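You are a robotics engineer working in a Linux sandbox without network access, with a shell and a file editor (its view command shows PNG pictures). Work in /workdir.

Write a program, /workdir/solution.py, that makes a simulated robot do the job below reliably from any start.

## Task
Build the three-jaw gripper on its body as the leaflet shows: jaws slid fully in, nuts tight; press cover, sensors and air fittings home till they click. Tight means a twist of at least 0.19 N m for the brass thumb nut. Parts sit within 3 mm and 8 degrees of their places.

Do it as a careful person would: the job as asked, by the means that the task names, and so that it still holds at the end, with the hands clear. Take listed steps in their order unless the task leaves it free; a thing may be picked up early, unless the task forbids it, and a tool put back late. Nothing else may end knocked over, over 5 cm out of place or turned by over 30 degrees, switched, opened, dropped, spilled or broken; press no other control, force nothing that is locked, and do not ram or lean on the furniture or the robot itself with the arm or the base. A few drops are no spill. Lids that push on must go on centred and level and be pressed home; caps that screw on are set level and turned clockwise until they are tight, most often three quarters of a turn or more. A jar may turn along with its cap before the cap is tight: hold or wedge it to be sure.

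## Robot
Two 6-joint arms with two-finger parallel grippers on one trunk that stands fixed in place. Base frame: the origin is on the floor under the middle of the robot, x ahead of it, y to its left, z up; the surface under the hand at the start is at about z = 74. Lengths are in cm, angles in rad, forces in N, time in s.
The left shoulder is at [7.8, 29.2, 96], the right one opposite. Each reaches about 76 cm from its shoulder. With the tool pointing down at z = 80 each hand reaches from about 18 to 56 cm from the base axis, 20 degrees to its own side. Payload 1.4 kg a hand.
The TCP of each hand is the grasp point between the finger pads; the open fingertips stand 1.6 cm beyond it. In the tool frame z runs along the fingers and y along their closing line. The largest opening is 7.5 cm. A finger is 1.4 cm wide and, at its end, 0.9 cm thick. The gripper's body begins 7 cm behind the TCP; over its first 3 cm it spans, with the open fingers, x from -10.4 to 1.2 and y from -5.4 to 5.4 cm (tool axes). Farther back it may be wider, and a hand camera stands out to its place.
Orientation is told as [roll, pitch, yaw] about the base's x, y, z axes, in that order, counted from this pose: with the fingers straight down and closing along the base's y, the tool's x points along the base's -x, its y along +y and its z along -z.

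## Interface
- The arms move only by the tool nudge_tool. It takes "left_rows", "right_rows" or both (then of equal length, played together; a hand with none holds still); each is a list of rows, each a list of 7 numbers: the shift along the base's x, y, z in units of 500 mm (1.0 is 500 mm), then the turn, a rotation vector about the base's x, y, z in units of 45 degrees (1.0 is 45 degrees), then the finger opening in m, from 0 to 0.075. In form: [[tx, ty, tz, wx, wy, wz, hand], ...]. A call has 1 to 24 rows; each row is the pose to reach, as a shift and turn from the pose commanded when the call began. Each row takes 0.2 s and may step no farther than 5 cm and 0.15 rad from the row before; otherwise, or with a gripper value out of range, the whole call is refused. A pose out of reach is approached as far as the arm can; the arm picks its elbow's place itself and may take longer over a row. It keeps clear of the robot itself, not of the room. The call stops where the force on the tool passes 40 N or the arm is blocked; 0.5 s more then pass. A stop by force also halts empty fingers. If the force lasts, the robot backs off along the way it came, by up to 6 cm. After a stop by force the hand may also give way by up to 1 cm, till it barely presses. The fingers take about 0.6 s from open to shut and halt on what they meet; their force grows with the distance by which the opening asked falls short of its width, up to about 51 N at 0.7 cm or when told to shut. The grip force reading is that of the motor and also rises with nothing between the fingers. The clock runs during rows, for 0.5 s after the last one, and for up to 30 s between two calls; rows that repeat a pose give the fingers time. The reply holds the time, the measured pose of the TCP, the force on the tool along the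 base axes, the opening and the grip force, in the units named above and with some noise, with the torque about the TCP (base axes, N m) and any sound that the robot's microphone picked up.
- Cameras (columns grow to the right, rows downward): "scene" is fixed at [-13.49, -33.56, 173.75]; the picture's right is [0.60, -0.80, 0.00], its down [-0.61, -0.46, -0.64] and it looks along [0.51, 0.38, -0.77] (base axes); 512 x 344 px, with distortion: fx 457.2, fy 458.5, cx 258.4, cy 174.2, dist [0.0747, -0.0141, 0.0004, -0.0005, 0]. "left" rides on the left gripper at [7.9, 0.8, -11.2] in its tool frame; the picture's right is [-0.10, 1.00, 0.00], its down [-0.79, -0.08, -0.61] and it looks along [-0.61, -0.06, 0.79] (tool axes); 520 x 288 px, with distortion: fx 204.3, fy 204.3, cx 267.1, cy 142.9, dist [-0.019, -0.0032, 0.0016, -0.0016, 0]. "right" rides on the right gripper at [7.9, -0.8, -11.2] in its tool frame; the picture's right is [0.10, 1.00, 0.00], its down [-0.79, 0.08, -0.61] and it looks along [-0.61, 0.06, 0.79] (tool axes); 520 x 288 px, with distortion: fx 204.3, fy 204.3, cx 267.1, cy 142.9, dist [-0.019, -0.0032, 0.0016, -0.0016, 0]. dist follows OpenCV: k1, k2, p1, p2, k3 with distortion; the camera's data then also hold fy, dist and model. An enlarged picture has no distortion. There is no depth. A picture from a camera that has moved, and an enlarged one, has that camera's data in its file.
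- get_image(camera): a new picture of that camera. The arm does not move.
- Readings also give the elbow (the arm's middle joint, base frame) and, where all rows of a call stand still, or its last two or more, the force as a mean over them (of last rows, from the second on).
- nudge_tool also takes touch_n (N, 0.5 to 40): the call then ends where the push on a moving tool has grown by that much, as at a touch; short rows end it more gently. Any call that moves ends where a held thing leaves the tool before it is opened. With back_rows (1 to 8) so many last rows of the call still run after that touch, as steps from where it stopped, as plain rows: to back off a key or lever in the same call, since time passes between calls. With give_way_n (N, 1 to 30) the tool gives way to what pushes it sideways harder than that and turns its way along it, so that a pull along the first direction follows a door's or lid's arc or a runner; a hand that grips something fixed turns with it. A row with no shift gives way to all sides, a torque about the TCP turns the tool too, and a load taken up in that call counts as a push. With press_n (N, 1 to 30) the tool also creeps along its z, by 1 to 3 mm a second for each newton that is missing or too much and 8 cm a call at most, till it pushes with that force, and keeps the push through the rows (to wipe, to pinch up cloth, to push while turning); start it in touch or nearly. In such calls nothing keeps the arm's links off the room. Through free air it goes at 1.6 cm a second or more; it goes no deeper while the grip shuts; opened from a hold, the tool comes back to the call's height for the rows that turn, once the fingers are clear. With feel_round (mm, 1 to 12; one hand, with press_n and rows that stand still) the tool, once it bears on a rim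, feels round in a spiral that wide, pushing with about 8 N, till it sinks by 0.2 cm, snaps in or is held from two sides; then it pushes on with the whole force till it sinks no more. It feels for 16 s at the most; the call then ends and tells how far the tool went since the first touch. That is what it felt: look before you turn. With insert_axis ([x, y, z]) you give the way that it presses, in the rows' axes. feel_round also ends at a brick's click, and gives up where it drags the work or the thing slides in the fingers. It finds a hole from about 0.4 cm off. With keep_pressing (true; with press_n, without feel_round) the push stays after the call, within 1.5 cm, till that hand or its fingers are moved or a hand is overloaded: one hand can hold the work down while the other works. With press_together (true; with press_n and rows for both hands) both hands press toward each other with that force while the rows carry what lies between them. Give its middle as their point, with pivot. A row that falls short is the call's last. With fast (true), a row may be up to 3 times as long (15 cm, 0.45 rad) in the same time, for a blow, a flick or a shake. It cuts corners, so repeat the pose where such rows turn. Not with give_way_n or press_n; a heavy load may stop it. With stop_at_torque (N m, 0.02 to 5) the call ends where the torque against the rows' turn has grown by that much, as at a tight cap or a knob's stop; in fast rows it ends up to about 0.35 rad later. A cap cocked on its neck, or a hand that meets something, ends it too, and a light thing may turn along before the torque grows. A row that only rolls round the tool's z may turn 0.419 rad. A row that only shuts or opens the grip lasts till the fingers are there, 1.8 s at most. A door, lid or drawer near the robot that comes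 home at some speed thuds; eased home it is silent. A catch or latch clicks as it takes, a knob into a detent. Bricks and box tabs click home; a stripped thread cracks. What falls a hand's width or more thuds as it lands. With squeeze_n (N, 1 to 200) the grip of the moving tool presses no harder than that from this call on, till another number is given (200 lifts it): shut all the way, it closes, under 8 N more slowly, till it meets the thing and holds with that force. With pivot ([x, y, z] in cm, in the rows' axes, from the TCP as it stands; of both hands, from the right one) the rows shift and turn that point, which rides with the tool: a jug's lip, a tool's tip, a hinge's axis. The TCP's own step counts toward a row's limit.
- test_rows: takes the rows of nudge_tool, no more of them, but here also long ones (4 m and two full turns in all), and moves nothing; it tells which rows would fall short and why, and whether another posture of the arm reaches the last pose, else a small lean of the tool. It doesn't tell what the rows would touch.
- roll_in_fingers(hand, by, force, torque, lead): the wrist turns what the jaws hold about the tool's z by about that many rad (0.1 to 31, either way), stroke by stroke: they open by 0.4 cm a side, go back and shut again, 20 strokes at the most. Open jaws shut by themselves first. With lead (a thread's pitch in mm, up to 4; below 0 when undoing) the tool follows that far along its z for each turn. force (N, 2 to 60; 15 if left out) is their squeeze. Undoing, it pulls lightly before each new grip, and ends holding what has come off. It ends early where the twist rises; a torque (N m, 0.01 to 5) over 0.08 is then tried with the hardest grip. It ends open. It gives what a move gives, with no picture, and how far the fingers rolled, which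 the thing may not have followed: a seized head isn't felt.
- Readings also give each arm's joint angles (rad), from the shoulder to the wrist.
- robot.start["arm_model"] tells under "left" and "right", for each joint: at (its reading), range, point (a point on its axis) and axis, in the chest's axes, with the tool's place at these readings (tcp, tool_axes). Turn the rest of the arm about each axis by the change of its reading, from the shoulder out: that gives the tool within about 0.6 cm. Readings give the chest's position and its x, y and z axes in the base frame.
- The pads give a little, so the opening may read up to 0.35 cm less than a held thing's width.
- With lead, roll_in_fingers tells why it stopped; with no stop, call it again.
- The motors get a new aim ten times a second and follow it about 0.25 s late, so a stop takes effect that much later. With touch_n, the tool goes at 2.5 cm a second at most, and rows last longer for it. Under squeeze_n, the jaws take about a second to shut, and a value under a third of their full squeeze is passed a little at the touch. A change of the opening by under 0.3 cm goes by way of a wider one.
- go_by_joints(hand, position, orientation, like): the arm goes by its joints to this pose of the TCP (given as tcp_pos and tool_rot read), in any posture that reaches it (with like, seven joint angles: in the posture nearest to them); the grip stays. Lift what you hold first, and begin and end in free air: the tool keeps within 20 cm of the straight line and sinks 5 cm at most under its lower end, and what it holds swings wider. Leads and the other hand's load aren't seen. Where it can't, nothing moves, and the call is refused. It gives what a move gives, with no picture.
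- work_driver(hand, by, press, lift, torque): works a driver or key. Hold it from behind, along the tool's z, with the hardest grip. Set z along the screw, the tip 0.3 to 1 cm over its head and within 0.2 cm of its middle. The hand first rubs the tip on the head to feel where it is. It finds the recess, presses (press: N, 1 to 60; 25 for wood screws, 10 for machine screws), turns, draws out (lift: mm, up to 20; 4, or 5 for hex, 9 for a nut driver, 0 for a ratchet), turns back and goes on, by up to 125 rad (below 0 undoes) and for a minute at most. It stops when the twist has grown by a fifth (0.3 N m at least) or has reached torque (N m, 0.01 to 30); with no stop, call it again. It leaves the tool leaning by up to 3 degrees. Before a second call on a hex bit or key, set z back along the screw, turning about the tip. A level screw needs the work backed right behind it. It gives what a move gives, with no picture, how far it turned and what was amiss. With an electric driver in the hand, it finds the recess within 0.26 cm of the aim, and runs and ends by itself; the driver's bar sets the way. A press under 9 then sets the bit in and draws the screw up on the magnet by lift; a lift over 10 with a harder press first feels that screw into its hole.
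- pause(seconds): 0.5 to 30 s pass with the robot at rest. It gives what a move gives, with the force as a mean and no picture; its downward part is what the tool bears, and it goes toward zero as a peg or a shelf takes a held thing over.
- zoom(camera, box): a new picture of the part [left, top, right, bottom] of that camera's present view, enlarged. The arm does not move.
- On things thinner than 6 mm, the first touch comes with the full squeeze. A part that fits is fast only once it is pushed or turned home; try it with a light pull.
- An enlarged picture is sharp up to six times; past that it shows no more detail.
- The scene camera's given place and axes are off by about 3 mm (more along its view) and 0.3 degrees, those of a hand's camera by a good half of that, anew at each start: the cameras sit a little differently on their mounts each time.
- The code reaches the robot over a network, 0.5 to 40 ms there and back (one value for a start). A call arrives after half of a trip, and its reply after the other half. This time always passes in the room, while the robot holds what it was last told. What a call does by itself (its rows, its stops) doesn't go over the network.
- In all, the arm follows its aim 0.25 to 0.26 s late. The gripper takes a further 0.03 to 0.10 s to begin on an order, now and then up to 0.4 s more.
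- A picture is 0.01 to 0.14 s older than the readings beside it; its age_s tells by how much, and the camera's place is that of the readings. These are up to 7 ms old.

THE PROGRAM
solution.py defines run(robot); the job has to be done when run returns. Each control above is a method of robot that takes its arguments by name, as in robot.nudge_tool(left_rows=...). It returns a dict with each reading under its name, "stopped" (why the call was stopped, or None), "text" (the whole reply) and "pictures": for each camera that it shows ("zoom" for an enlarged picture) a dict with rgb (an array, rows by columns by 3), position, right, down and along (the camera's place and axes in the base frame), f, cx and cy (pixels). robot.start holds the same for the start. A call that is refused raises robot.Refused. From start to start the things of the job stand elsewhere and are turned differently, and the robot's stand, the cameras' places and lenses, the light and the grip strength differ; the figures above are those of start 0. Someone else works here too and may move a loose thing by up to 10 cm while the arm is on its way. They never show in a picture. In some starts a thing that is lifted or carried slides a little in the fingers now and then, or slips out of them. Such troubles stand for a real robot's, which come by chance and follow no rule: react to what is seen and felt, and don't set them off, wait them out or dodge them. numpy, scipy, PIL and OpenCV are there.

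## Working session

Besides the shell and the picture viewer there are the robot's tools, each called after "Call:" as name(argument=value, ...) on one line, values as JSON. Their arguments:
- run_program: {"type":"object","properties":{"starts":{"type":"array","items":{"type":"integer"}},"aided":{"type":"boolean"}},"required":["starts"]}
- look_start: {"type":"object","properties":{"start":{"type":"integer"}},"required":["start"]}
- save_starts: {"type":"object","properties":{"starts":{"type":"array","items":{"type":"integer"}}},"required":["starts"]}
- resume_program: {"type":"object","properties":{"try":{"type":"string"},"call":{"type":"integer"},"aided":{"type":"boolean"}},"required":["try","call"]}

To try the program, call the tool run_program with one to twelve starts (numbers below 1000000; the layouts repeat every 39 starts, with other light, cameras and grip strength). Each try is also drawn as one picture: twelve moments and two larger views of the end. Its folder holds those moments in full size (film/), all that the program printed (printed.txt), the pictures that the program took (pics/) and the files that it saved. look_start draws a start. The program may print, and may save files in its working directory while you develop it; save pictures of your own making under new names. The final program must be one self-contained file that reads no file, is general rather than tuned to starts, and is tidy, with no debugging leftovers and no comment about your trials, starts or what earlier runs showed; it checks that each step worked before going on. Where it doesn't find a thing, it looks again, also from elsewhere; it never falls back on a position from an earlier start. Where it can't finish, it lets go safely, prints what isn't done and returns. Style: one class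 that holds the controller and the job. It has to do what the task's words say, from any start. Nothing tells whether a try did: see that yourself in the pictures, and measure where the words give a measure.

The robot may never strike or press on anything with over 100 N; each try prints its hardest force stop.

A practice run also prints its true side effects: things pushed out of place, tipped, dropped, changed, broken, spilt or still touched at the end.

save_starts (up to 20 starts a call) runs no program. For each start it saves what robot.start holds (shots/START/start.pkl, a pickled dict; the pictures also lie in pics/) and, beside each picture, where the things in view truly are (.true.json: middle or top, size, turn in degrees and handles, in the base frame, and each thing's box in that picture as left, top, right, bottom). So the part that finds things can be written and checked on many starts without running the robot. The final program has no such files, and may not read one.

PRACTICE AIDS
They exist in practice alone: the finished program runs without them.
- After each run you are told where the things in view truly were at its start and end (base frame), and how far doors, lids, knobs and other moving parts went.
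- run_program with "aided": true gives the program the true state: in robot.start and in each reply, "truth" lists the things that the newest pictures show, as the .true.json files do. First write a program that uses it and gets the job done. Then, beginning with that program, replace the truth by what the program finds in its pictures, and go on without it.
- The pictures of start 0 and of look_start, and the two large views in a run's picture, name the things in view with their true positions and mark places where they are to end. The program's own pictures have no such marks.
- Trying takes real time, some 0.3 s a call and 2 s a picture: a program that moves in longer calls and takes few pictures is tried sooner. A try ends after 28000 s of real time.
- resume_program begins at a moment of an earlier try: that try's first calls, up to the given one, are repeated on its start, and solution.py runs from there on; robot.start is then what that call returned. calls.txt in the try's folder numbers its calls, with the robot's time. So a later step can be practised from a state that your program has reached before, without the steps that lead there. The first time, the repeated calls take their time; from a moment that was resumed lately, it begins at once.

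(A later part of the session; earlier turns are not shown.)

```bash
cd /workdir; cat src/e_robot.py
```

```text
# -------------------------------------------------------------------------------------------------- the job

STIFFNESS = np.array([80.0, 80.0, 80.0, 10.0, 10.0, 10.0])  # of the joints, in N m per rad
FRICTION = np.array([0.005, 0.014, 0.007, 0.006, 0.006, 0.006])  # how far each joint trails its aim
DITHER = np.array([-0.009, 0.024, -0.016, -0.013, 0.012, -0.012])  # a shake that just breaks the joints loose
FADE = 1.4 * (1 - np.arange(11) / 10) * (-1) ** np.arange(11)
TRAVEL_HEIGHT = 91.0
MOUTH = 4.0  # how far out of its seat a jaw stands with its nose before the slot
NUT_GRIP = np.array([0.0, 0.0, 0.8])
TIGHT = 0.19  # N m


class Trouble(Exception):
    """A step did not work out."""


def leaning(yaw, pitch):
    """The tool turned about the vertical, with its fingers leaning away from the camera's side by pitch."""
    return about(2, yaw) @ about(1, -np.asarray(pitch)) @ DOWN


def tool_at(point, turned, point_in_tool):
    return pose(point - apply(turned, point_in_tool)) @ turned


def rise(T):
    return [lift(height) @ T for height in (0, 2.5, 6)]


def raised(hand, X, height):
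    """The pose lifted, and drawn in so that the arm is not stretched straight, where its force reading runs wild."""
    poses = pose(height * UP + np.arange(0, 12, 0.5)[:, None] * unit((ARM_BASE[hand] - X[:3, 3]) * (1, 1, 0))) @ X
    return poses[np.argmax(backward(hand, poses)[0][:, 2] > 0.5)]


def between(A, B, shares):
    shares = np.asarray(shares)[:, None]
    turned = pose(turn=shares * twist(B @ inv(A))[3:]) @ A
    turned[:, :3, 3] = A[:3, 3] + shares * (B[:3, 3] - A[:3, 3])
    return turned


class Assembly:
    def __init__(self, robot):
        self.robot = robot
        self.faults = (Trouble, robot.Refused, ValueError, cv2.error)
        self.arms = [Rec(hand=hand, offsets=np.zeros(6), load=np.zeros(6), opening=7.5, held=None, sights=[],
                         shunned=[], parked=False, free=True, mounted=False) for hand in HANDS]
        self.clicked = False
        self.note(robot.start)
        self.cameras = {name: make_view(picture) for name, picture in robot.start["pictures"].items()}
        for arm in self.arms:
            arm.command, arm.aim = arm.read, arm.q
            arm.mount = inv(arm.read) @ self.cameras[arm.hand].T
        self.body = self.leaflet = None
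        self.body_hint, self.leaflet_support = ((45, 0, 0), (10, 10, 0.1)), 0.0
        self.table = {}
        self.loose, self.built = [], []

    # ---- moving

    def note(self, reply):
        self.reply = reply
        self.clicked = self.clicked or any(word in str(reply.get("heard")) for word in ("snap", "click"))
        for arm in self.arms:
            turn = Rotation.from_euler("xyz", reply[arm.hand + "_tool_rot"]).as_rotvec()
            arm.read = pose(reply[arm.hand + "_tcp_pos"], turn) @ DOWN
            arm.q = backward(arm.hand, arm.read)[0] + arm.offsets
            arm.tool = forward(arm.hand, arm.q)
            arm.width = reply[arm.hand + "_width"]
            arm.force = np.array(reply[arm.hand + "_ft_force"])
            arm.torque = np.array(reply[arm.hand + "_ft_torque"])

    def rows(self, arm, poses):
        rows = np.c_[(poses[:, :3, 3] - arm.command[:3, 3]) / 50, twist(poses @ inv(arm.command))[:, 3:] / (np.pi / 4),
                     [arm.opening / 100] * len(poses)]
        return {arm.hand + "_rows": rows.tolist()}

    def reaches(self, arm, X):
        """Whether the robot would let the tool go straight to this pose and a little below."""
        poses = forward(arm.hand, backward(arm.hand, lift([0.0, -0.7]) @ X)[0] - arm.offsets)
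        return "robot's body" not in self.robot.test_rows(**self.rows(arm, poses))["text"]

    def play(self, arm, joints, **options):
        """Sends joint aims as rows, with rows put in where a step is too long."""
        poses = [arm.command]
        for X in forward(arm.hand, np.asarray(joints) - arm.offsets):
            step = twist(inv(poses[-1]) @ X)
            count = int(max(norm(step[:3]) / 4.9, norm(step[3:]) / 0.147)) + 1
            poses += list(between(poses[-1], X, np.arange(1, count + 1) / count))
        arm.parked = arm.free = False
        for first in range(1, len(poses), 24):
            part = np.array(poses[first:first + 24])
            self.note(self.robot.nudge_tool(**self.rows(arm, part), **options))
            arm.command = part[-1]
            if self.reply["stopped"]:
                arm.command, arm.aim, arm.load = arm.read, arm.q, np.zeros(6)
                raise Trouble(f"the {arm.hand} arm was stopped: {self.reply['stopped']}")

    def paced(self, arm, path, speed):
        """Joint aims along a path, a row apart at this speed, and each ahead by its joint's friction."""
        poses = forward(arm.hand, path)
        steps = twist(inv(poses[:-1]) @ poses[1:])
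        rows = np.r_[0, np.cumsum(np.maximum(norm(steps[:, :3], axis=1) / (0.2 * speed),
                                             norm(steps[:, 3:], axis=1) / 0.125) + 1e-9)]
        marks = np.linspace(0, rows[-1], int(rows[-1]) + 2)
        joints = np.array([np.interp(marks, rows, column) for column in path.T]).T
        lead = np.zeros(6)
        for k, change in enumerate(np.diff(joints, axis=0), 1):
            lead = np.clip(lead + 6 * change, -FRICTION, FRICTION)
            joints[k] += lead
        return joints[1:]

    def straight(self, arm, *poses):
        """The joint path along straight lines from the present aim through the poses."""
        poses = [forward(arm.hand, arm.aim), *poses]
        return np.vstack([backward(arm.hand, between(A, B, np.linspace(0, 1, 12)))[0]
                          for A, B in zip(poses, poses[1:])])

    def move(self, arm, *poses, speed=10.0, force=(0, 0, 0), torque=(0, 0, 0), shake=0.0, **options):
        """Follows straight lines through the poses. The joints are aimed beyond them by as much as it takes for
        the held part, or the fingertips, to press with this force; a shake at the end breaks their friction."""
        path = self.straight(arm, *poses)
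        rows, arm.aim = self.paced(arm, path, speed), path[-1]
        point = arm.held.T[:3, 3] if arm.held else TIP
        load = jacobian(arm.hand, arm.aim, point).T @ np.r_[np.array(force) / 100, torque] / STIFFNESS
        ramp = int(np.abs((load - arm.load) * STIFFNESS).max() / 1.5) + 1
        rows = np.vstack([rows, *[rows[-1]] * (ramp - len(rows))])
        rows += arm.load + np.minimum(np.arange(1, len(rows) + 1) / ramp, 1)[:, None] * (load - arm.load)
        if shake:
            rows = np.vstack([rows[:-1], arm.aim + load + shake * FADE[:, None] * DITHER])
        arm.load = load
        self.play(arm, rows, **options)

    def settle(self, arm, X, speed=8.0):
        """Comes to rest at a pose in free air. What is left of the miss goes into the later aims."""
        self.move(arm, X, speed=speed, shake=1.0)
        if norm(arm.tool[:3, 3] - X[:3, 3]) < 1.2:
            arm.command = between(arm.command, arm.read, [0.5])[0]

    def reach(self, arm, X):
        """Settles with the fingers round a part, again if they come to rest too far off."""
        for _ in range(3):
            self.settle(arm, X)
            miss = norm(apply(arm.tool, PAD) - apply(X, PAD))
            self.log("reach", apply(arm.tool, PAD) - apply(X, PAD))
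            if miss < 0.22:
                break
        if miss > 0.7:
            raise Trouble(f"the {arm.hand} hand does not get to its place")

    def grip(self, arm, opening, rows=1, **options):
        arm.opening = float(np.clip(opening, 0, 7.5))
        aim = backward(arm.hand, arm.command)[0] + arm.offsets
        self.play(arm, [aim] * rows, **options)

    def clearance(self, arm, poses, width, things, near=3.0):
        """How far the hand at each pose, with what the arm holds, stays from the things and the table."""
        width = round(float(width), 1)
        points = hand_points(width)
        if arm and arm.held:
            points = np.vstack([points, apply(arm.held.T, arm.held.kind.shape.points[::7])])
        over_table, points = np.where(points[:, 2] > 0.7, 0.6, -0.1), apply(poses, points)
        tops = [apply(T, UP * shape.points[:, 2].max()) for shape, T in things if shape.radius < 5]
        poked = distance(apply(inv(poses), np.reshape(tops, (-1, 3))), [(hand_shape(width), np.eye(4))], near + 0.3)
        return np.min([distance(points, things, near), poked - 0.3, (points[..., 2] - TABLE + over_table).min(1)], 0)

    def travel(self, arm, X):
        """Rises, crosses over at a safe height and comes down to the pose."""
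        for other in self.arms:
            if other is not arm and not other.parked and X is not arm.home:
                self.park(other)
        here = forward(arm.hand, arm.aim)
        things, best = self.things(), None
        for height in (TRAVEL_HEIGHT - 4, TRAVEL_HEIGHT, TRAVEL_HEIGHT + 4):
            A, B = [raised(arm.hand, P, max(0.0, height - P[2, 3])) for P in (here, X)]
            qa, qb = backward(arm.hand, A)[0], backward(arm.hand, B)[0]
            middle = backward(arm.hand, pose(ARM_BASE[arm.hand] * (1, 1, 0) + (0, 0, 98))
                              @ about(2, (qa[0] + qb[0]) / 2) @ pose((36, 0, 0)) @ leaning(0, 0.3))[0]
            for stops in ([qa, qb], [qa, middle, qb], [qa, np.r_[qa[0], middle[1:]], np.r_[qb[0], middle[1:]], qb]):
                over = np.vstack([np.linspace(a, b, 14) for a, b in zip(stops, stops[1:])])
                room = self.clearance(arm, forward(arm.hand, over), arm.opening, things).min()
                merit = min(room, 2.0) - 0.1 * len(stops) - 0.01 * height
                if best is None or merit > best[0]:
                    best = merit, room, A, B, over
                if room > 2:
                    break
            if best[1] > 2:
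                break
        _, room, A, B, over = best
        down = backward(arm.hand, between(B, X, np.linspace(0, 1, 12)))[0]
        rows = self.paced(arm, np.vstack([self.straight(arm, A), over, down]), 16 if arm.held else 21)
        arm.aim = down[-1]
        arm.load = np.zeros(6)
        self.play(arm, rows)

    def park(self, arm):
        self.travel(arm, arm.home)
        arm.parked = True

    # ---- looking

    def things(self, but=None):
        """Everything that is known to stand on the table, and the robot's own stand."""
        fixed = [(BODY, self.body), (RACK, self.body), (LEAFLET, self.leaflet), (STAND, np.eye(4))]
        return ([(shape, T) for shape, T in fixed if T is not None]
                + [(part.kind.shape, part.T) for part in self.built + self.loose if part is not but])

    def look(self, arm=None, points=None, margin=1.0):
        """A picture of a hand's camera, or of the scene's, enlarged to these points and a margin round them."""
        name = arm.hand if arm else "scene"
        whole = self.cameras[name]
        whole.T = arm.tool @ arm.mount if arm else whole.T
        if points is None:
            picture = self.robot.get_image(camera=name)["pictures"][name]
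        else:
            uv = pixels(whole, points)
            margin *= whole.K[0, 0] / max(apply(inv(whole.T), points)[:, 2].mean(), 5)
            half = np.clip(((np.ptp(uv, axis=0) + 2 * margin) / whole.size).max(), 1 / 6, 0.9) * whole.size / 2
            middle = np.clip((uv.min(0) + uv.max(0)) / 2, half, whole.size - half)
            corners = np.round(np.r_[middle - half, middle + half]).astype(int).tolist()
            picture = self.robot.zoom(camera=name, box=corners)["pictures"]["zoom"]
        view = make_view(picture)
        view.T, view.name = whole.T, name
        if arm:
            view.covers = [(fingers(round(max(arm.width, 0.01), 2)), arm.tool)]
            view.covers += [(arm.held.kind.shape, arm.tool @ arm.held.T)] if arm.held else []
        return view

    def viewpoints(self, arm, point, away, pitches=(0.0, 0.2, 0.4)):
        """Free poses from which the hand's camera sees the point over its fingertips, with their joint angles."""
        azimuth = np.arctan2(*(point - ARM_BASE[arm.hand])[1::-1])
        turned = leaning(azimuth + np.linspace(-0.9, 0.9, 7)[:, None], np.array(pitches)[None]).reshape(-1, 4, 4)
        poses = tool_at(point, turned, arm.mount[:3, 3] + away * np.array([-0.34, 0, 0.94]))
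        joints, room = backward(arm.hand, poses)
        good = (room > 0.15) & (self.clearance(None, poses, 7.5, self.things(), 4.0) > 3)
        return poses[good], joints[good]

    def find_body(self, view, near=None):
        """The body's pose as this view has it, or None. Without a near pose the table's middle is searched."""
        guesses = [near] if near is not None else sweep(
            view, BODY, np.arange(30, 62, 0.4), np.arange(-22, 22, 0.4), np.radians([-20, -10, 0, 10, 20]), keep=3)
        guesses = [pose((s - 1) * (T[:3, 3] - view.T[:3, 3])) @ T @ about(2, a)
                   for T in guesses for s in (0.95, 1, 1.05) for a in (-0.08, 0, 0.08)]
        sigma = (1, 1, 1, 0.05, 0.05, 0.08) if view.covers else (1, 1, 0.3, 0.005, 0.005, 0.08)
        fits = [track(view, BODY, T, sigma, self.things()[4:], (10, 7, 5, 3, 2, 2), 5)
                for T in slide(view, BODY, guesses, 80, shrink=3)]
        T, support = max(fits, key=lambda fit: fit[1], default=(None, 0))
        self.show(view, "body", [(BODY, T)], support)
        return T if support > 0.55 else None

    def calibrate_mount(self, arm):
        """Corrects the camera's place on the hand by the outline of the fingers."""
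        shape = fingers(round(arm.width, 2), False)
        view = self.look(arm, apply(arm.tool, shape.points[shape.points[:, 2] > -2]), 0.5)
        view.covers = [(mesh([box(-9, 3, -9, 9, -7, -4.2)]), arm.tool)]
        T, support = track(view, shape, arm.tool, (0.13, 0.13, 0.13, 0.003, 0.003, 0.003),
                           reaches=(12, 8, 5, 3, 2), step=3, creases=False)
        self.show(view, "fingers", [(shape, T)], support)
        if support > 0.75:
            arm.mount, arm.mounted = inv(T) @ view.T, True

    def calibrate_joints(self):
        """Fits the joint offsets of both arms, and the body's place, to all sights of the body."""
        middle = lift(4.0)

        def misses(x):
            body = pose((x[0], x[1], TABLE), x[2] * UP) @ middle
            out = [x[3:] / 0.05, (x[:3] - self.body_hint[0]) / self.body_hint[1]]
            for arm, offsets in zip(self.arms, x[3:].reshape(2, 6)):
                if arm.sights:
                    joints, seen = map(np.array, zip(*arm.sights))
                    miss = twist(inv(body) @ forward(arm.hand, joints + offsets) @ arm.mount @ seen @ middle)
                    out.append(np.ravel(miss / (0.1, 0.1, 0.1, 0.006, 0.006, 0.006)))
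            return np.concatenate(out)

        first = np.r_[self.body[:2, 3], twist(self.body)[5], self.arms[0].offsets, self.arms[1].offsets]
        fit = least_squares(misses, first, loss="soft_l1", f_scale=2.0, x_scale="jac")
        self.body = pose((*fit.x[:2], TABLE), fit.x[2] * UP)
        for arm, offsets in zip(self.arms, fit.x[3:].reshape(2, 6)):
            arm.aim, arm.offsets = arm.aim + offsets - arm.offsets, offsets
        self.note(self.reply)
        self.log("calibration", fit.x, np.sqrt(np.mean(fit.fun[15:] ** 2)))

    def calibrate(self, arm):
        """Looks at the body from five postures that differ as much as may be."""
        used = []
        for away in (33, 28, 24, 28, 24, 30, 26, 30):
            middle = apply(self.body, (-1.5, 0, 3))
            poses, joints = self.viewpoints(arm, middle, away, (-0.2, 0.0, 0.2, 0.45, 0.6))
            if not len(poses):
                continue
            unlike = norm(joints[:, None] - used, axis=2).min(1) if used else -np.abs(joints[:, 5]) - joints[:, 1]
            self.travel(arm, poses[unlike.argmax()])
            used.append(arm.aim)
            if arm.sights:
                T = self.find_body(self.look(arm, apply(self.body, BODY.points[:16]), 0.3), self.body)
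            else:
                T = self.find_body(self.look(arm))
            if T is not None:
                arm.sights.append((arm.q - arm.offsets, inv(arm.tool @ arm.mount) @ T))
                if not arm.mounted and len(used) > 1:
                    self.calibrate_mount(arm)
                self.calibrate_joints()
                if len(arm.sights) in (1, 5):
                    self.find_leaflet(self.look(arm))
            if len(arm.sights) == 5:
                return
        if len(arm.sights) < 3:
            raise Trouble(f"the {arm.hand} camera does not find the gripper's body")

    def find_leaflet(self, view):
        x, y = self.body[:2, 3]
        guesses = sweep(view, LEAFLET, x + np.arange(12, 32, 0.6), y + np.arange(-20, 20, 0.6),
                        np.radians(np.arange(-21, 22, 3)))
        fits = [track(view, LEAFLET, T, (2, 2, 0.1, 0.005, 0.005, 0.1)) for T in guesses]
        T, support = max(fits, key=lambda fit: fit[1], default=(None, 0))
        self.show(view, "leaflet", [(LEAFLET, T)], support)
        if support > self.leaflet_support:
            self.leaflet, self.leaflet_support = T, support

    def floor(self, place):
        """The height of what a loose part stands on at this place."""
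        x, y, _ = apply(inv(self.body), place)
        return TABLE + PLATE * (-9.76 < x < 6.55 and abs(y) < 7.12)

    def prepare(self):
        """Finds the body and the leaflet, and calibrates both arms and the scene's camera."""
        for arm, side in zip(self.arms, (1, -1)):
            arm.home = pose(ARM_BASE[arm.hand] + (0, 0, 2)) @ about(2, side * 0.9) @ pose((33, 0, 0)) @ leaning(0, 0.2)
            self.park(arm)
        self.body = pose((45, 0, TABLE))
        scene = self.look()
        seen = self.find_body(scene)
        if seen is not None:
            seen = self.find_body(self.look(None, apply(seen, BODY.points[:16])), seen)
        if seen is not None:
            self.body = pose((*seen[:2, 3], TABLE), twist(seen)[5] * UP)
            self.body_hint = twist(seen)[[0, 1, 5]], (0.5, 0.5, 0.006)
        self.find_leaflet(scene)
        for arm in self.arms:
            self.calibrate(arm)
```

```bash
cd /workdir; cat src/f_map.py
```

```text
    # ---- keeping track of the loose parts

    def colours(self, view):
        tone = table_tone(view, self.things())
        if tone is not None:
            self.table[view.name] = tone
        return colour_maps(view, self.table.get(view.name, np.array([0.08, -0.25, 4.9])))

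    def inspect(self, arm, colour, place, expected=None):
        """Enlarges a place and tells which part of this colour is there, as this camera has it, or None."""
        view = self.look(arm, place[None], 3.6 if colour in ("grey", "orange", "blue") else 2.6)
        things = self.things()
        likeness, known = self.colours(view)[colour], open_ground(view, colour, things)
        near = sorted(blobs(view, likeness * known, 0.6), key=lambda blob: norm(blob[1] - place))[:2]
        found = [identify(view, likeness, known, colour, uv, 0.3 * span, self.floor, things, 0.3)
                 for uv, spot, span in near if norm(spot - place) < 4.5]
        alike = paint(view, [(p.kind.shape, p.T) for p in self.built], [colour])
        found = [part for part in found if part and part.score > 0.33
                 and alike[paint(view, [(part.kind.shape, part.T)], [colour]) > 0].mean() < 0.4]
        found = [part for part in found if part.kind is expected] or found
        self.show(view, "inspect", [(p.kind.shape, p.T) for p in found], [(p.kind.name, p.rest, round(p.score, 2)) for p in found])
        return min(found, key=lambda part: norm(part.T[:2, 3] - place[:2]), default=None)

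    def enter(self, part):
        """Puts a part on the list of loose ones, in place of any that it overlaps."""
        middle = apply(part.T, part.kind.shape.middle)
        same = [p for p in self.loose if norm((apply(p.T, p.kind.shape.middle) - middle)[:2])
                < (1.9 if p.kind.colour == part.kind.colour else 0.8)]
        self.loose = [p for p in self.loose if p not in same] + [part]
        return part

    def scan(self, arm):
        """Takes a wide picture, drops the parts that are gone and looks closely at what is new."""
        view = self.look(arm)
        maps = self.colours(view)
        for part in list(self.loose):
            shape, colour = part.kind.shape, part.kind.colour
            mine = paint(view, [(shape, part.T)], [colour]) > 0
            others = paint(view, view.covers + self.things(part)) > 0
            if mine.sum() > 60 and inside(view, pixels(view, apply(part.T, shape.points))).all():
                if others[mine].mean() < 0.2 and maps[colour][mine & ~others].mean() < 0.12:
                    self.loose.remove(part)
        for colour, likeness in maps.items():
            known = open_ground(view, colour, self.things())
            known *= 1 - grown(paint(view, [(p.kind.shape, p.T) for p in self.loose
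                                            if colour in p.kind.shape.colours]), 5)
            for _, place, _ in blobs(view, likeness * known, 2.5 if colour == "grey" else 0.8):
                if norm(place[:2] - view.T[:2, 3]) < 1.7 * (view.T[2, 3] - TABLE) + 4:
                    part = self.inspect(arm, colour, place)
                    if part:
                        self.enter(part)
        self.show(view, "scan", [(p.kind.shape, p.T) for p in self.loose], len(self.loose))

    def missing(self, kind):
        return kind.count - sum(part.kind is kind for part in self.built + self.loose)

    def survey(self, kinds, shift=0.0):
        """Looks over the table, place by place, till none of these kinds is missing."""
        x = self.body[0, 3] + shift
        places = [(-14, 12), (10, 12), (-14, 36), (8, 36), (-22, 24), (18, 26), (-4, 48)]
        for arm in sorted(self.arms, key=lambda a: a.parked):
            side = np.sign(ARM_BASE[arm.hand][1])
            for k, (dx, y) in enumerate(places):
                if not any(self.missing(kind) > 0 for kind in kinds):
                    return
                poses, joints = self.viewpoints(arm, np.array([max(x + dx, 24), side * (y + shift), TABLE]), 31,
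                                                (-0.4, -0.2, 0, 0.2, 0.4, 0.6))
                if len(poses):
                    self.travel(arm, poses[np.argmin(0.5 * np.abs(joints[:, 5]) - poses[:, 2, 0])])
                    self.scan(arm)

    # ---- planning grips

    def grips(self, kind):
        """Poses of the tool in the part's frame, with the widths to pinch and how little each is liked."""
        poses, widths, dislike = [], [], []
        for point, width, turns, pitches in kind.holds:
            turns = turns or ([0.0] if kind.axial else np.arange(0, 2 * np.pi, np.pi / 12))
            for pitch in np.radians(pitches):
                these = tool_at(np.array(point), leaning(np.array(turns), pitch), PAD)
                these = these[distance(apply(these, hand_points(width + 0.4)), [(kind.shape, np.eye(4))]) > -0.12]
                poses += list(these)
                widths += [width] * len(these)
                dislike += [min(2.5 * (pitch - 0.25) ** 2, 2.5 + 0.2 * abs(pitch))] * len(these)
        return Rec(poses=np.array(poses), widths=np.array(widths), dislike=np.array(dislike))

    def options(self, kind, grips, places, spare, part=None, now=None, slack=0.0):
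        """For each arm and grip, the cost and the tool's pose of the best way to hold the part at its places.

        The first place is where the fingers open or shut, the others lie on the way there. It costs to come near
        other things or the end of the arm's reach, and to have something between the camera and the part."""
        things, loose = self.things(part), [(p.kind.shape, p.T) for p in self.loose if p is not part]
        spins = about(2, np.arange(0, 2 * np.pi, np.pi / 18) if kind.axial else np.zeros(1))
        poses = np.array(places)[:, None, None] @ spins[None, None] @ grips.poses[None, :, None]
        level = np.abs(poses[0, ..., 2, 1]) < 0.3
        reach = np.array([backward(arm.hand, poses)[1].min(0) for arm in self.arms]) + slack / 5
        tried = level & (reach.max(0) > 0.08) & (apply(poses[0], CAMERA)[..., 2] > TABLE + 1.5)
        room, berth, sight = np.full((3, *tried.shape), -1.0)
        for width in np.unique(grips.widths):
            these = tried & (grips.widths == width)[:, None]
            if these.any():
                room[these] = slack + np.min([self.clearance(None, P[these], width + spare, things, 1.5) for P in poses], 0)
                berth[these] = distance(apply(poses[0][these], hand_points(round(width + spare, 1))), loose, 2.5)
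                pad, eye = apply(poses[0][these], PAD)[:, None], apply(poses[0][these], CAMERA)[:, None]
                rays = [pad + np.linspace(0.14, 0.8, 10)[:, None] * (eye + up * UP - pad) for up in (0, 5)]
                sight[these] = distance(np.hstack(rays), things, 1.0)
        cost = (0.15 / np.maximum(room, 0.02) + 0.8 / np.maximum(berth, 0.2) - 0.3 + 5 * poses[0, ..., 2, 1] ** 2
                + 2 * np.clip(0.6 - sight, 0, 1) + 0.08 / np.maximum(reach - 0.05, 0.01)
                + np.where((room > 0.02) & (reach > 0.08), 0, np.inf))
        for arm_cost, arm in zip(cost, self.arms):
            for X in arm.shunned:
                apart = norm(poses[0, ..., :3, 3] - X[:3, 3], axis=2) / 6 + norm(poses[0, ..., :3, :3] - X[:3, :3], axis=(2, 3))
                arm_cost += 4 * np.maximum(1 - apart, 0)
        if now:
            cost += 0.2 * norm(poses[0, ..., :3, :3] - now.take[:3, :3], axis=(2, 3))
            cost[[arm is not now.arm for arm in self.arms]] += 1
        best = cost.argmin(2)
        return cost.min(2), poses[0][np.arange(len(grips.poses)), best]

    def spots(self, kind, rests, but=None, falls=((0.0, 0.0),)):
        """Free places on the table where a part can be set down in these rests, to be gripped anew.

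        Where the hand cannot get low enough, the part is let go from a height and at a tilt out of falls."""
        x, y = np.mgrid[24:58:2.0, -30:31:2.0].reshape(2, -1)
        places = np.c_[x, y, 0 * x + TABLE + 1]
        merit = np.minimum(distance(places[:, None], self.things(but), 9.0), 0.7 * (x - 17))
        far = np.array([norm(places[:, :2] - base[:2], axis=1) for base in ARM_BASE.values()])
        both = merit - 0.4 * np.maximum(far.max(0) - 46, 0)
        chosen = {both.argmax(), np.where(norm(places - places[both.argmax()], axis=1) > 8, both, -99).argmax()}
        chosen |= {(merit - 0.2 * np.abs(reach - 40)).argmax() for reach in far}
        spots = []
        for place, rest, (height, tilt) in product([places[k] for k in chosen if merit[k] > 4], rests, falls):
            for yaw in [0] if kind.axial and abs(rest[2, 2]) > 0.99 and not tilt else np.arange(8) * np.pi / 4:
                T = about(2, yaw) @ rest
                T = pose((*(place - apply(T, kind.shape.middle))[:2], TABLE)) @ T
                spots.append(Rec(kind=kind, seat=None, T=T, way=rise(lift(height) @ T @ about(1, -tilt)),
                                 price=2 * height + 4 * tilt + (rest[2, 2] < 0.99)))
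        return spots

    def plan(self, parts, goals, now=None):
        """The first leg of the cheapest way to bring one of the parts to one of the goals, or None.

        If one grip won't do, the way leads over free spots. With `now`, the plan under way, its pose is preferred."""
        kind, but = parts[0].kind, parts[0]
        grips = self.grips(kind)
        takes = [self.options(kind, grips, rise(part.T), 1.2, part, now) for part in parts]
        if not any(np.isfinite(cost).any() for cost, _ in takes):
            return None
        ends = [Rec(goal=goal, put=self.options(kind, grips, goal.way, 0.9, but if now else None), onward=goal.price)
                for goal in goals]
        for rests, falls, enough in (([], [], 4), (kind.rests[:1], [(0, 0)], 12), (kind.rests[:1], [(1, 0), (1.1, 0.42)], 14),
                                     (kind.rests[1:3], [(0, 0), (1, 0)], 0)):
            for spot in self.spots(kind, rests, but, falls):
                put = self.options(kind, grips, spot.way, 1.2, but)
                if np.isfinite(put[0]).any():
                    take = self.options(kind, grips, rise(spot.T), 1.2, but) if spot.way[0][2, 3] != spot.T[2, 3] else put
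                    ends.append(Rec(goal=spot, put=put, take=take, onward=np.inf))
            for _ in range(4):
                onward = np.min([end.put[0] + end.onward for end in ends], 0) + grips.dislike
                for end in ends[len(goals):]:
                    end.onward = (end.take[0] + onward).min() + end.goal.price + 2.5
            cost = np.array([[take[0] + end.put[0] + grips.dislike + end.onward for end in ends] for take in takes])
            if now or cost.min() < enough:
                break
        p, e, a, g = np.unravel_index(cost.argmin(), cost.shape)
        if np.isfinite(cost.min()):
            return Rec(cost=cost.min(), arm=self.arms[a], part=parts[p], goal=ends[e].goal, width=grips.widths[g],
                       take=takes[p][1][a, g], put=ends[e].put[1][a, g])
        return None

    # ---- taking

    def approach(self, plan):
        """Brings the hand over the plan's part and looks at it from there. Returns the plan that then holds."""
        kind = plan.part.kind
        for _ in range(4):
            arm, part = plan.arm, plan.part
            top = apply(part.T, kind.shape.points)[:, 2].max()
            hover = lift(max(5.0, top + 3.4 - plan.take[2, 3])) @ plan.take
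            arm.opening = min(plan.width + 1.2, 7.5)
            self.travel(arm, hover)
            self.scan(arm)
            middle = apply(part.T, kind.shape.middle)
            listed = min((p for p in self.loose if p.kind is kind), default=None,
                         key=lambda p: norm(apply(p.T, kind.shape.middle) - middle))
            if listed is None or norm(apply(listed.T, kind.shape.middle) - middle) > 12:
                raise Trouble(f"the {kind.name} is no longer where it was")
            self.loose.remove(listed)
            part = self.inspect(arm, kind.colour, apply(listed.T, kind.shape.middle), kind)
            if part is None or self.enter(part).kind is not kind:
                arm.shunned += [plan.take] * (part is None and norm(apply(listed.T, kind.shape.middle) - middle) < 2)
                raise Trouble(f"the {kind.name} is not recognised from close by")
            for other in [p for p in self.loose if p is not part and norm(p.T[:2, 3] - part.T[:2, 3]) < 7]:
                seen = self.inspect(arm, other.kind.colour, apply(other.T, other.kind.shape.middle), other.kind)
                if seen and seen.kind is other.kind and norm(seen.T[:3, 3] - other.T[:3, 3]) < 1.5:
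                    other.T = seen.T
            plan = self.plan([part], [plan.goal], plan)
            if plan is None:
                raise Trouble(f"the {kind.name} cannot be gripped as planned")
            above = lift(hover[2, 3] - plan.take[2, 3]) @ plan.take
            away = twist(inv(hover) @ above)
            if plan.arm is arm and norm(away[:3]) < 3 and norm(away[3:]) < 0.5:
                arm.opening = min(plan.width + 1.2, 7.5)
                self.move(arm, above)
                if self.reaches(arm, plan.take):
                    return plan
                arm.shunned.append(plan.take)
                raise Trouble(f"the robot's stand is in the way to the {kind.name}")
        raise Trouble(f"no steady view of the {kind.name}")

    def refit(self, arm, part, slack):
        """The pose of a part that lies between or before the open fingers, as the hand's camera now has it."""
        shape, things = part.kind.shape, self.things(part)
        view = self.look(arm, apply(part.T, shape.points), 0.5)
        sigma = np.r_[[slack] * 3, np.abs(part.T[:3, :3].T @ (0.015, 0.015, 0.05))]
        fits = [track(view, shape, T, sigma, things, (10, 6, 4, 3, 2), prior=part.T)
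                for T in [part.T] + slide(view, shape, [part.T], 50, things)]
        T, support = polish(view, shape, max(fits, key=lambda fit: fit[1])[0], sigma, things, part.T)
        self.show(view, "between", [(shape, T)], support, T[:3, 3] - part.T[:3, 3], twist(inv(part.T) @ T)[3:])
        if support < 0.3:
            self.loose = [p for p in self.loose if p is not part]
            raise Trouble(f"the {part.kind.name} has been moved")
        return T

    def close_on(self, plan):
        """Comes down round the plan's part, aiming anew on the way, and shuts the fingers on it."""
        arm, part, kind = plan.arm, plan.part, plan.part.kind
        pinch = apply(inv(part.T) @ plan.take, PAD)
        self.move(arm, lift(1.5) @ plan.take, speed=6)
        part.T = self.refit(arm, part, 0.3)
        self.reach(arm, tool_at(apply(part.T, pinch), plan.take, PAD))
        held = inv(arm.tool) @ self.refit(arm, part, 0.1)
        self.pinch(arm, plan.width, kind)
        arm.held = Rec(kind=kind, T=pose((0, -apply(held, pinch)[1], 0)) @ held, width=plan.width, pinch=pinch)

    def pinch(self, arm, width, kind):
        self.grip(arm, 0, 2, squeeze_n=200)
        self.log("gripped", kind.name, arm.hand, arm.width, width, "pitch", np.degrees(np.arcsin(-arm.tool[2, 0])))
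        if not -0.45 < arm.width - width < 0.2:
            raise Trouble(f"the fingers did not close on the {kind.name}")

    def take(self, plan):
        """Grips the plan's part and lifts it. Returns the plan that it came to."""
        plan = self.approach(plan)
        try:
            self.close_on(plan)
        except self.faults:
            plan.arm.shunned.append(plan.take)
            raise
        self.loose.remove(plan.part)
        self.move(plan.arm, lift(5) @ plan.take)
        return plan

    def measure_held(self, arm):
        """Finds the part between the fingers afresh, also where it has slid or turned."""
        held, shape = arm.held, arm.held.kind.shape
        if not self.still_held(arm):
            raise Trouble(f"the {held.kind.name} has slipped out of the fingers")
        last, others, sigma = arm.tool @ held.T, self.things(), np.array([0.15, 0.15, 0.15, 0.05, 0.05, 0.1])
        for margin, tilts, spins in ((0.5, (0, -0.12, 0.12), (0,)), (1.6, np.arange(-0.75, 0.8, 0.15), (0, -0.3, 0.3))):
            view = self.look(arm, apply(last, shape.points), margin)
            view.covers = view.covers[:1]
            turned = [pose(turn=a * inv(held.T)[:3, 1]) @ about(2, b)
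                      for a in tilts for b in (spins if held.kind is JAW else (0,))]
            guesses = slide(view, shape, last @ pose(held.pinch) @ np.array(turned) @ pose(-held.pinch),
                            40 + 40 * margin, others, keep=int(2 + 2 * margin))
            fits = [track(view, shape, T, sigma, others, (10, 7, 4, 3, 2)) for T in [last] + guesses]
            T, support = polish(view, shape, max(fits, key=lambda f: f[1])[0], sigma * (2, 2, 2, 1, 1, 1), others)
            self.show(view, "held", [(shape, T)], support, twist(inv(arm.tool) @ T @ inv(held.T)), apply(inv(arm.tool) @ T, held.pinch))
            if support > (0.45 if margin < 1 else 0.33):
                held.T = inv(arm.tool) @ T
                return
        raise Trouble(f"the {held.kind.name} is not recognised in the fingers")

    def holding_at(self, arm, place):
        """The tool's pose that brings the held part to a place; a round part keeps its turn."""
        now = forward(arm.hand, arm.aim) @ arm.held.T
        if arm.held.kind.axial:
            place = pose(place[:3, 3]) @ pose(turn=swing(now[:3, 2], place[:3, 2])) @ pose(-now[:3, 3]) @ now
        return place @ inv(arm.held.T)

    def carry(self, arm, *places, **options):
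        poses = [self.holding_at(arm, place) for place in places]
        if backward(arm.hand, np.array(poses))[1].min() < 0.01:
            raise Trouble(f"the {arm.held.kind.name} is held so that its place is out of reach")
        self.move(arm, *poses, **options)

    def off(self, arm, place, point=(0, 0, 0)):
        """How far a point of the held part is from where it is to be, along the place's axes."""
        return apply(inv(place) @ arm.tool @ arm.held.T, np.array(point, float)) - point

    def bring(self, arm, goals):
        """Carries the held part to just over the goal that suits its grip best. Returns that goal."""
        held, k = arm.held, self.arms.index(arm)
        grip = Rec(poses=inv(held.T)[None], widths=np.array([held.width]))
        ways = [(*[x[k, 0] for x in self.options(held.kind, grip, goal.way, 0.7, slack=0.2)], goal) for goal in goals]
        cost, put, goal = min(ways, key=lambda way: way[0] + way[2].price, default=(np.inf, None, None))
        self.log("bring", cost, goal and goal.way[0][:3, 3])
        if not np.isfinite(cost):
            raise Trouble(f"the {held.kind.name} is held so that it cannot be put in")
        self.travel(arm, goal.way[-1] @ inv(goal.way[0]) @ put)
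        return goal

    def relax(self, arm):
        """Aims the joints where they are, so that the hand no longer pushes on anything."""
        self.move(arm, arm.tool)

    def let_go(self, arm, spare=0.9, away=4.5):
        """Opens the fingers and lifts the hand off."""
        width, arm.held = arm.held.width if arm.held else arm.width, None
        self.grip(arm, width + spare, 2)
        self.move(arm, lift(away / 2) @ arm.tool, raised(arm.hand, arm.tool, away), speed=5)

    def set_down(self, arm, spot):
        self.scan(arm)
        if distance(apply(spot.way[0], spot.kind.shape.points)[None], self.things())[0] < 1.5:
            raise Trouble("something has been put on the free spot")
        self.settle(arm, self.holding_at(arm, lift(0.7) @ spot.way[0]))
        for depth in (0.3, 0.7, 1.1):
            self.carry(arm, lift(-depth) @ spot.way[0], speed=1.5)
            self.log("set down", (arm.tool @ arm.held.T)[:3, 3] - spot.way[0][:3, 3], arm.force)
            if (arm.tool @ arm.held.T)[2, 3] - spot.way[0][2, 3] > 0.35 - depth:
                break
        self.relax(arm)
        self.enter(Rec(kind=spot.kind, T=spot.T))
        self.let_go(arm, 1.2)

    def show(self, *a):
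        pass

    def log(self, *a):
        pass
```

```bash
cd /workdir; cat src/g_skills.py
```

```text
    # ---- seeing the work

    def stack(self, slot):
        return [part for part in self.built if slot is not None and part.goal.slot == slot]

    def find_stack(self, view, B, stack):
        """The pose of a jaw with what is on it, which may have slid out of its slot a little."""
        foot, shift = stack[0].goal.seat, B @ inv(self.body)
        shape = mesh([s for p in stack for s in placed(p.kind.shape.solids, inv(foot) @ p.goal.seat)])
        others = [(BODY, B)] + [(p.kind.shape, shift @ p.T) for p in self.loose + self.built if p not in stack]
        last = (inv(self.body @ foot) @ stack[0].T)[0, 3]
        T, support = B @ foot, 0.0
        for out in sorted(np.arange(0, 3.3, 0.25), key=lambda x: abs(x - last)):
            fit = track(view, shape, B @ foot @ pose((out, 0, 0)), (0.3, 0.06, 0.04, 0.005, 0.005, 0.015), others,
                        (6, 4, 3, 2), 3)
            T, support = max((T, support), fit, key=lambda f: f[1])
            if support > 0.7 and abs(out - last) > 0.25:
                break
        self.show(view, "stack", [(shape, T)], support, twist(inv(B @ foot) @ T))
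        if support < 0.25:
            raise Trouble("a jaw is not seen well")
        for part in stack:
            part.T = inv(shift) @ T @ inv(foot) @ part.goal.seat
        return T

    def sight(self, arm, goal):
        """Looks at a goal. Returns the view, and the body's and the seat's pose as this view has them."""
        marks = [apply(goal.seat, (0, 0, 0)), apply(goal.seat, (0, 0, goal.entry))]
        marks += [BODY_TOP * UP] * (goal.slot is not None)
        view = self.look(arm, apply(self.body, np.array(marks)), 3.5)
        stack = self.stack(goal.slot)
        firm = [part for part in self.built if part.goal.done and part not in stack]
        work = mesh(BODY.solids + [s for p in firm for s in placed(p.kind.shape.solids, inv(self.body) @ p.T)])
        others = [(p.kind.shape, p.T) for p in self.loose + self.built if p not in firm]
        fits = [track(view, work, T, (0.3, 0.3, 0.3, 0.01, 0.01, 0.01), others, (8, 5, 3, 2, 2), prior=self.body)
                for T in [self.body] + slide(view, work, [self.body], 40, others)]
        B, support = max(fits, key=lambda fit: fit[1] - 0.1 * norm(fit[0][:3, 3] - self.body[:3, 3]))
        self.show(view, "body", [(work, B)], support, twist(inv(self.body) @ B))
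        if support < 0.38:
            raise Trouble("the body is not seen well")
        below = [part for part in stack if part.goal is not goal]
        if not below:
            return view, B, B @ goal.seat
        return view, B, self.find_stack(view, B, below) @ inv(below[0].goal.seat) @ goal.seat

    def locate(self, arm, part):
        """Finds a part that has been put in. Returns its pose as the view has it, and its twist from its seat."""
        goal, shape = part.goal, part.kind.shape
        view, B, seat = self.sight(arm, goal)
        others = [(other, B @ inv(self.body) @ T) for other, T in self.things(part)]
        shifts = [(x, 0, 0) for x in np.arange(0, 4.1, 0.4)] if part.kind is JAW else [
            (0, 0, z) for z in np.arange(0, goal.entry + 0.1, 0.35)]
        fits = [track(view, shape, T, (0.15, 0.15, 0.2, 0.04, 0.04, 0.08), others, (8, 5, 3, 2, 2), 3)
                for T in seat @ pose(shifts)]
        T, support = max(fits, key=lambda fit: fit[1] - 0.03 * norm(fit[0][:3, 3] - seat[:3, 3]))
        miss = twist(inv(seat) @ T) * (1, 1, 1, 1, 1, not part.kind.axial)
        self.show(view, "done", [(shape, T)], part.kind.name, support, miss)
        if support < 0.35:
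            return None, None
        part.T = self.body @ inv(B) @ T
        return T, miss

    def view_of(self, goal, turn):
        """Brings a camera to see a goal; each turn gives another view. Returns the arm."""
        middle = apply(self.body @ goal.seat, (0, 0, 1.0))
        choices = [(abs(q[5] - 0.7 * (-1) ** turn * (turn > 0)) + 0.05 * norm(middle - ARM_BASE[arm.hand]), arm, X)
                   for arm in self.arms for away in (18, 21, 24)
                   for X, q in zip(*self.viewpoints(arm, middle, away, (0.2, 0.35, 0.5)))]
        if not choices:
            raise Trouble(f"no view of the {goal.kind.name}")
        _, arm, X = min(choices, key=lambda choice: choice[0])
        self.travel(arm, X)
        return arm

    # ---- putting parts in

    def line_up(self, arm, goal, over):
        """Measures the held part and its seat, and comes to rest with the part at this pose from the seat."""
        self.measure_held(arm)
        seat = self.sight(arm, goal)[2]
        self.carry(arm, seat @ over, speed=6, shake=1.0)
        self.measure_held(arm)
        return self.sight(arm, goal)[2]

    def dips(self, arm, goal):
        """Dips the held part at its hole or stud again and again, each time allowing for the last miss.

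        Whenever it may have entered, this yields the seat and the pose that the part was aimed at."""
        for aims in ([(0, 0), (0, 0)], [(0, 0), (0.12, 0), (-0.12, 0)], [(0, 0), (0, 0.12), (0, -0.12)]):
            seat, shift = self.line_up(arm, goal, lift(goal.entry + 0.8)), np.zeros(3)
            for aim in aims:
                mouth = seat @ pose((*aim, goal.entry))
                for _ in range(4):
                    self.carry(arm, mouth @ pose(shift + 0.7 * UP), mouth @ pose(shift - 0.7 * UP), speed=1.5)
                    miss = self.off(arm, mouth)
                    self.log("dip", aim, miss)
                    if miss[2] < (-0.12 if goal.kind is NUT else -0.34) or norm(miss[:2]) < 0.09:
                        yield seat, mouth @ pose(shift - 0.7 * UP)
                        break
                    shift[:2] -= 0.6 * np.clip(miss[:2], -0.4, 0.4)
            self.carry(arm, seat @ lift(goal.entry + 2.0), speed=4)
        raise Trouble(f"the {goal.kind.name} does not go in")

    def enter_hole(self, arm, goal, push):
        """Finds the hole or stud, so that the held part sinks under this push. Returns the seat."""
        for seat, aim in self.dips(arm, goal):
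            self.carry(arm, aim @ lift(-0.15), speed=1.5, force=-push * UP)
            self.log("probe", self.off(arm, seat @ lift(goal.entry)))
            if self.off(arm, seat)[2] < goal.entry - min(0.36 + 0.17 * push, 0.68):
                return seat

    def lower_in(self, arm, goal):
        """Lowers the held part into the bore or onto a stud, and lets it go."""
        seat = self.enter_hole(arm, goal, 0.0 if goal.kind is RING else 1.0)
        force = seat[:3, :3] @ (-0.5 * (goal.slot is not None), 0, -1.5)
        for k in range(9):
            height = self.off(arm, seat)[2]
            if height < goal.release + 0.05:
                break
            self.carry(arm, seat @ lift(max(height - 1.5, goal.release - 0.1)), speed=2, force=force, shake=0.5 * (k > 3))
            self.log("lower", self.off(arm, seat))
        if self.off(arm, seat)[2] > goal.release + 0.6:
            raise Trouble(f"the {goal.kind.name} sticks on its way down")
        self.relax(arm)
        self.let_go(arm)

    def press_in(self, arm, goal):
        """Presses the held part in, harder and harder, till it clicks."""
        self.clicked = False
        seat = self.enter_hole(arm, goal, 1.0 if goal.kind is COVER else 6.0)
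        for push in (4, 7, 10, 14, 18, 22, 25)[goal.kind is not COVER:]:
            if self.clicked:
                break
            self.carry(arm, seat @ lift(max(self.off(arm, seat)[2] - 0.3, 0)), speed=2, force=-push * UP)
            self.log("press", push, self.off(arm, seat))
        if not self.clicked:
            raise Trouble(f"the {goal.kind.name} does not click")
        goal.clicked = True
        self.relax(arm)
        self.let_go(arm)

    def push_jaw(self, arm, seat):
        """Slides the held jaw on till it is home. The push is aimed at its foot, so that it doesn't tilt and jam."""
        inward = -seat[:3, 0]
        for k in range(8):
            out = self.off(arm, seat)[0]
            last = out < 0.9
            self.carry(arm, seat @ pose((max(out - 1.5, 0), 0, 0)), speed=1.5, force=inward * (3 if last else 2),
                       shake=0.6 * (last or k > 3))
            self.log("push", self.off(arm, seat), twist(inv(seat) @ arm.tool @ arm.held.T)[3:])
            if last and self.off(arm, seat)[0] < 0.1:
                break
        for push in (1.5, 0.5):
            self.move(arm, arm.tool, force=push * inward)

    def slide_in(self, arm, goal):
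        """Sets the held jaw's nose on the ledge before its slot and slides it in."""
        for _ in range(4):
            seat, shift = self.line_up(arm, goal, pose((MOUTH, 0, 0.7))), np.zeros(3)
            for _ in range(6):
                mouth = seat @ pose(shift + (MOUTH, 0, 0))
                self.carry(arm, mouth @ lift(0.7), mouth @ lift(-0.25), speed=1.5)
                miss = self.off(arm, seat @ pose((MOUTH, 0, 0)), (-2.5, 0, 0))
                self.log("land", miss)
                if abs(miss[1]) < 0.1 and abs(miss[0]) < 0.2:
                    break
                shift[:2] -= 0.6 * np.clip(miss[:2], -0.4, 0.4)
            for out, force in ((3.3, (-1, 0, -1.5)), (2.5, (-1.5, 0, -0.5))):
                self.carry(arm, seat @ pose((out, shift[1], 0)), speed=1.5, force=seat[:3, :3] @ force)
            self.measure_held(arm)
            nose = self.off(arm, seat, (-2.5, 0, 0))
            self.log("nose", nose, twist(inv(seat) @ arm.tool @ arm.held.T)[3:])
            if nose[0] < 3.1:
                self.push_jaw(arm, seat)
                self.let_go(arm, 1.0)
                return
            self.back_out(arm, goal)
        raise Trouble("the jaw does not enter its slot")

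    def start_nut(self, arm, goal):
        """Sets the held nut level on its stud, starts it on the thread and lets it go."""
        for seat, _ in self.dips(arm, goal):
            self.measure_held(arm)
            seat = self.sight(arm, goal)[2]
            miss = self.off(arm, seat)
            self.log("perch", miss)
            across = seat[:3, :2] @ miss[:2] @ arm.tool[:3, 1]
            if abs(across) < 0.14 and norm(miss[:2]) < 0.27 and miss[2] < goal.entry - 0.05:
                poses = pose(seat[:3, 3]) @ about(2, -np.arange(0, 1.3, 0.2)) @ pose(-seat[:3, 3]) @ arm.tool
                free = np.cumprod(backward(arm.hand, poses)[1] > 0.03).astype(bool)
                self.move(arm, arm.tool, *poses[free], force=seat[:3, :3] @ (-0.5, 0, -2))
                self.relax(arm)
                self.let_go(arm, 1.2, 3.0)
                return

    def back_out(self, arm, goal):
        """Takes the held part out of its slot or hole, or off its stud."""
        seat = self.body @ goal.seat
        self.relax(arm)
        out, _, height = self.off(arm, seat)
        if goal.kind is JAW and height < 1 and out < MOUTH + 0.5:
            self.move(arm, pose((MOUTH + 0.6 - out) * seat[:3, 0]) @ arm.tool, speed=2, force=1.5 * seat[:3, 0])
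        self.move(arm, lift(max(goal.entry + 2.5 - height, 0.5)) @ arm.tool, speed=3)

    # ---- finishing what has been put in

    def regrip(self, part):
        """Grips a part that is on the body. Returns the arm."""
        grips = self.grips(part.kind)
        cost, poses = self.options(part.kind, grips, rise(part.T), 1.2, part)
        a, g = np.unravel_index((cost + grips.dislike).argmin(), cost.shape)
        if not np.isfinite(cost[a, g]):
            raise Trouble(f"the {part.kind.name} cannot be gripped again")
        plan = Rec(arm=self.arms[a], part=part, take=poses[a, g], width=grips.widths[g])
        plan.arm.opening = plan.width + 1.2
        self.travel(plan.arm, lift(5) @ plan.take)
        self.close_on(plan)
        return plan.arm

    def slide_home(self, slot):
        """Grips the topmost part on a jaw and pushes the jaw fully in."""
        stack = self.stack(slot)
        arm = self.regrip(stack[-1])
        width, arm.held = arm.held.width, None
        view, B, seat = self.sight(arm, stack[0].goal)
        arm.held = Rec(kind=JAW, T=inv(arm.tool) @ self.find_stack(view, B, stack), width=width)
        try:
            self.push_jaw(arm, seat)
        finally:
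            self.let_go(arm, 1.2)
        return arm

    def stroke(self, arm, nut):
        """The longest free clockwise sweep of the tool round a nut, as turns of the tool a tenth of a rad apart."""
        best, things = [], self.things(nut)
        for pitch in (0.15, 0.0, 0.3, -0.15, 0.45, 0.6, 0.75, -0.3):
            turns = leaning(-np.arange(0, 4 * np.pi, 0.1), pitch)
            poses = tool_at(apply(nut.T, NUT_GRIP) + np.array([[[0, 0, 3]], [[0, 0, 0]]]), turns, PAD)
            free = (backward(arm.hand, poses)[1].min(0) > 0.13) & (self.clearance(None, poses[1], 3.7, things) > 0.5)
            for first, last in np.flatnonzero(np.diff(np.r_[0, free, 0])).reshape(-1, 2):
                best = turns[first:last] if last - first > len(best) + 3 else best
        return best

    def turn_nut(self, arm, poses, inward, pace, idle):
        """One stroke with the nut gripped, in pieces that get short once the twist grows. Idle collects the
        readings of the free turning. Returns how many of the poses were used, and whether the nut is tight."""
        done, twists = 0, [0.0] * 8
        while done < len(poses) - 1:
            piece = poses[done + 1:done + 1 + pace]
            done += len(piece)
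            self.move(arm, *piece, force=0.7 * inward - UP)
            reading = (arm.torque + np.cross(arm.tool[:3, 3] - apply(arm.tool, PAD), arm.force) / 100)[2]
            twists.append(reading - np.median(idle))
            self.log("twist", done, reading, twists[-1]) if twists[-1] > 0.09 else None
            if min(twists[-2:]) > 2 * TIGHT or min(twists[-3:]) > 1.45 * TIGHT or np.median(twists[-8:]) > 1.3 * TIGHT:
                return done, True
            if twists[-1] > 0.1:
                pace = 1
            else:
                idle.append(reading)
                pace = max(pace, 3)
        return done, False

    def tighten(self, nut):
        """Turns a nut down stroke by stroke till it is tight on its sleeve. Returns the arm."""
        arm, turns = max(((arm, self.stroke(arm, nut)) for arm in self.arms),
                         key=lambda choice: len(choice[1]) * (1.0 if choice[0].parked else 1.3))
        self.log("stroke", arm.hand, len(turns), len(turns) and np.degrees(np.arcsin(-turns[0][2, 0])))
        if len(turns) < 5:
            raise Trouble("there is no room to turn a nut")
        inward, idle = -(self.body @ nut.goal.seat)[:3, 0], [0.1] * 3
        arm.opening = 3.7
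        self.travel(arm, tool_at(apply(nut.T, NUT_GRIP) + 3 * UP, turns[0], PAD))
        for _ in range(600 // len(turns)):
            T, miss = self.locate(arm, nut)
            if T is None or norm(miss[:2]) > 0.4:
                raise Trouble("the nut is not seen on its stud")
            poses = tool_at(apply(T, NUT_GRIP), turns, PAD)
            self.reach(arm, poses[0])
            self.pinch(arm, NUT.holds[0][1], NUT)
            done, tight = self.turn_nut(arm, poses, inward, 13 if miss[2] > 0.3 else 3, idle)
            if tight and miss[2] < 0.4:
                for push in (2.5, 1.5, 0.5):
                    self.move(arm, arm.tool, force=push * inward)
                self.let_go(arm, 1.3, 3.0)
                nut.tight = True
                return arm
            if tight:
                self.move(arm, *poses[done::-1])
                done = 0
            self.relax(arm)
            self.grip(arm, 3.7, 2)
            self.move(arm, *poses[done::-1])
        raise Trouble("a nut does not get tight")

    def finish(self, part, arm=None):
        """Checks a part that has been put in and does one thing that it still needs. Returns the arm that did it,
        or None if nothing is left to do."""
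        goal = part.goal
        for turn in range(3):
            arm = self.view_of(goal, turn) if turn or arm is None else arm
            T, miss = self.locate(arm, part)
            if T is not None or goal.clicked:
                break
        else:
            self.built.remove(part)
            raise Trouble(f"the {part.kind.name} is not in its place")
        if part.kind is NUT and not part.tight and norm(miss[:2]) < 0.4:
            return self.tighten(part)
        if goal.clicked or part.kind is JAW or part.tight or (
                goal.skill != self.press_in and norm(miss[:3]) < 0.3 and norm(miss[3:]) < 0.13):
            out = (inv(self.body @ goal.seat) @ self.stack(goal.slot)[0].T)[0, 3] if goal.slot is not None else 0.0
            if out > (0.18 if part.kind in (JAW, NUT) else 0.6):
                return self.slide_home(goal.slot)
            part.T = self.body @ goal.seat @ pose((max(out, 0), 0, 0))
            return None
        arm = self.regrip(part)
        self.built.remove(part)
        self.put_in(arm, goal, True)
        return arm
```

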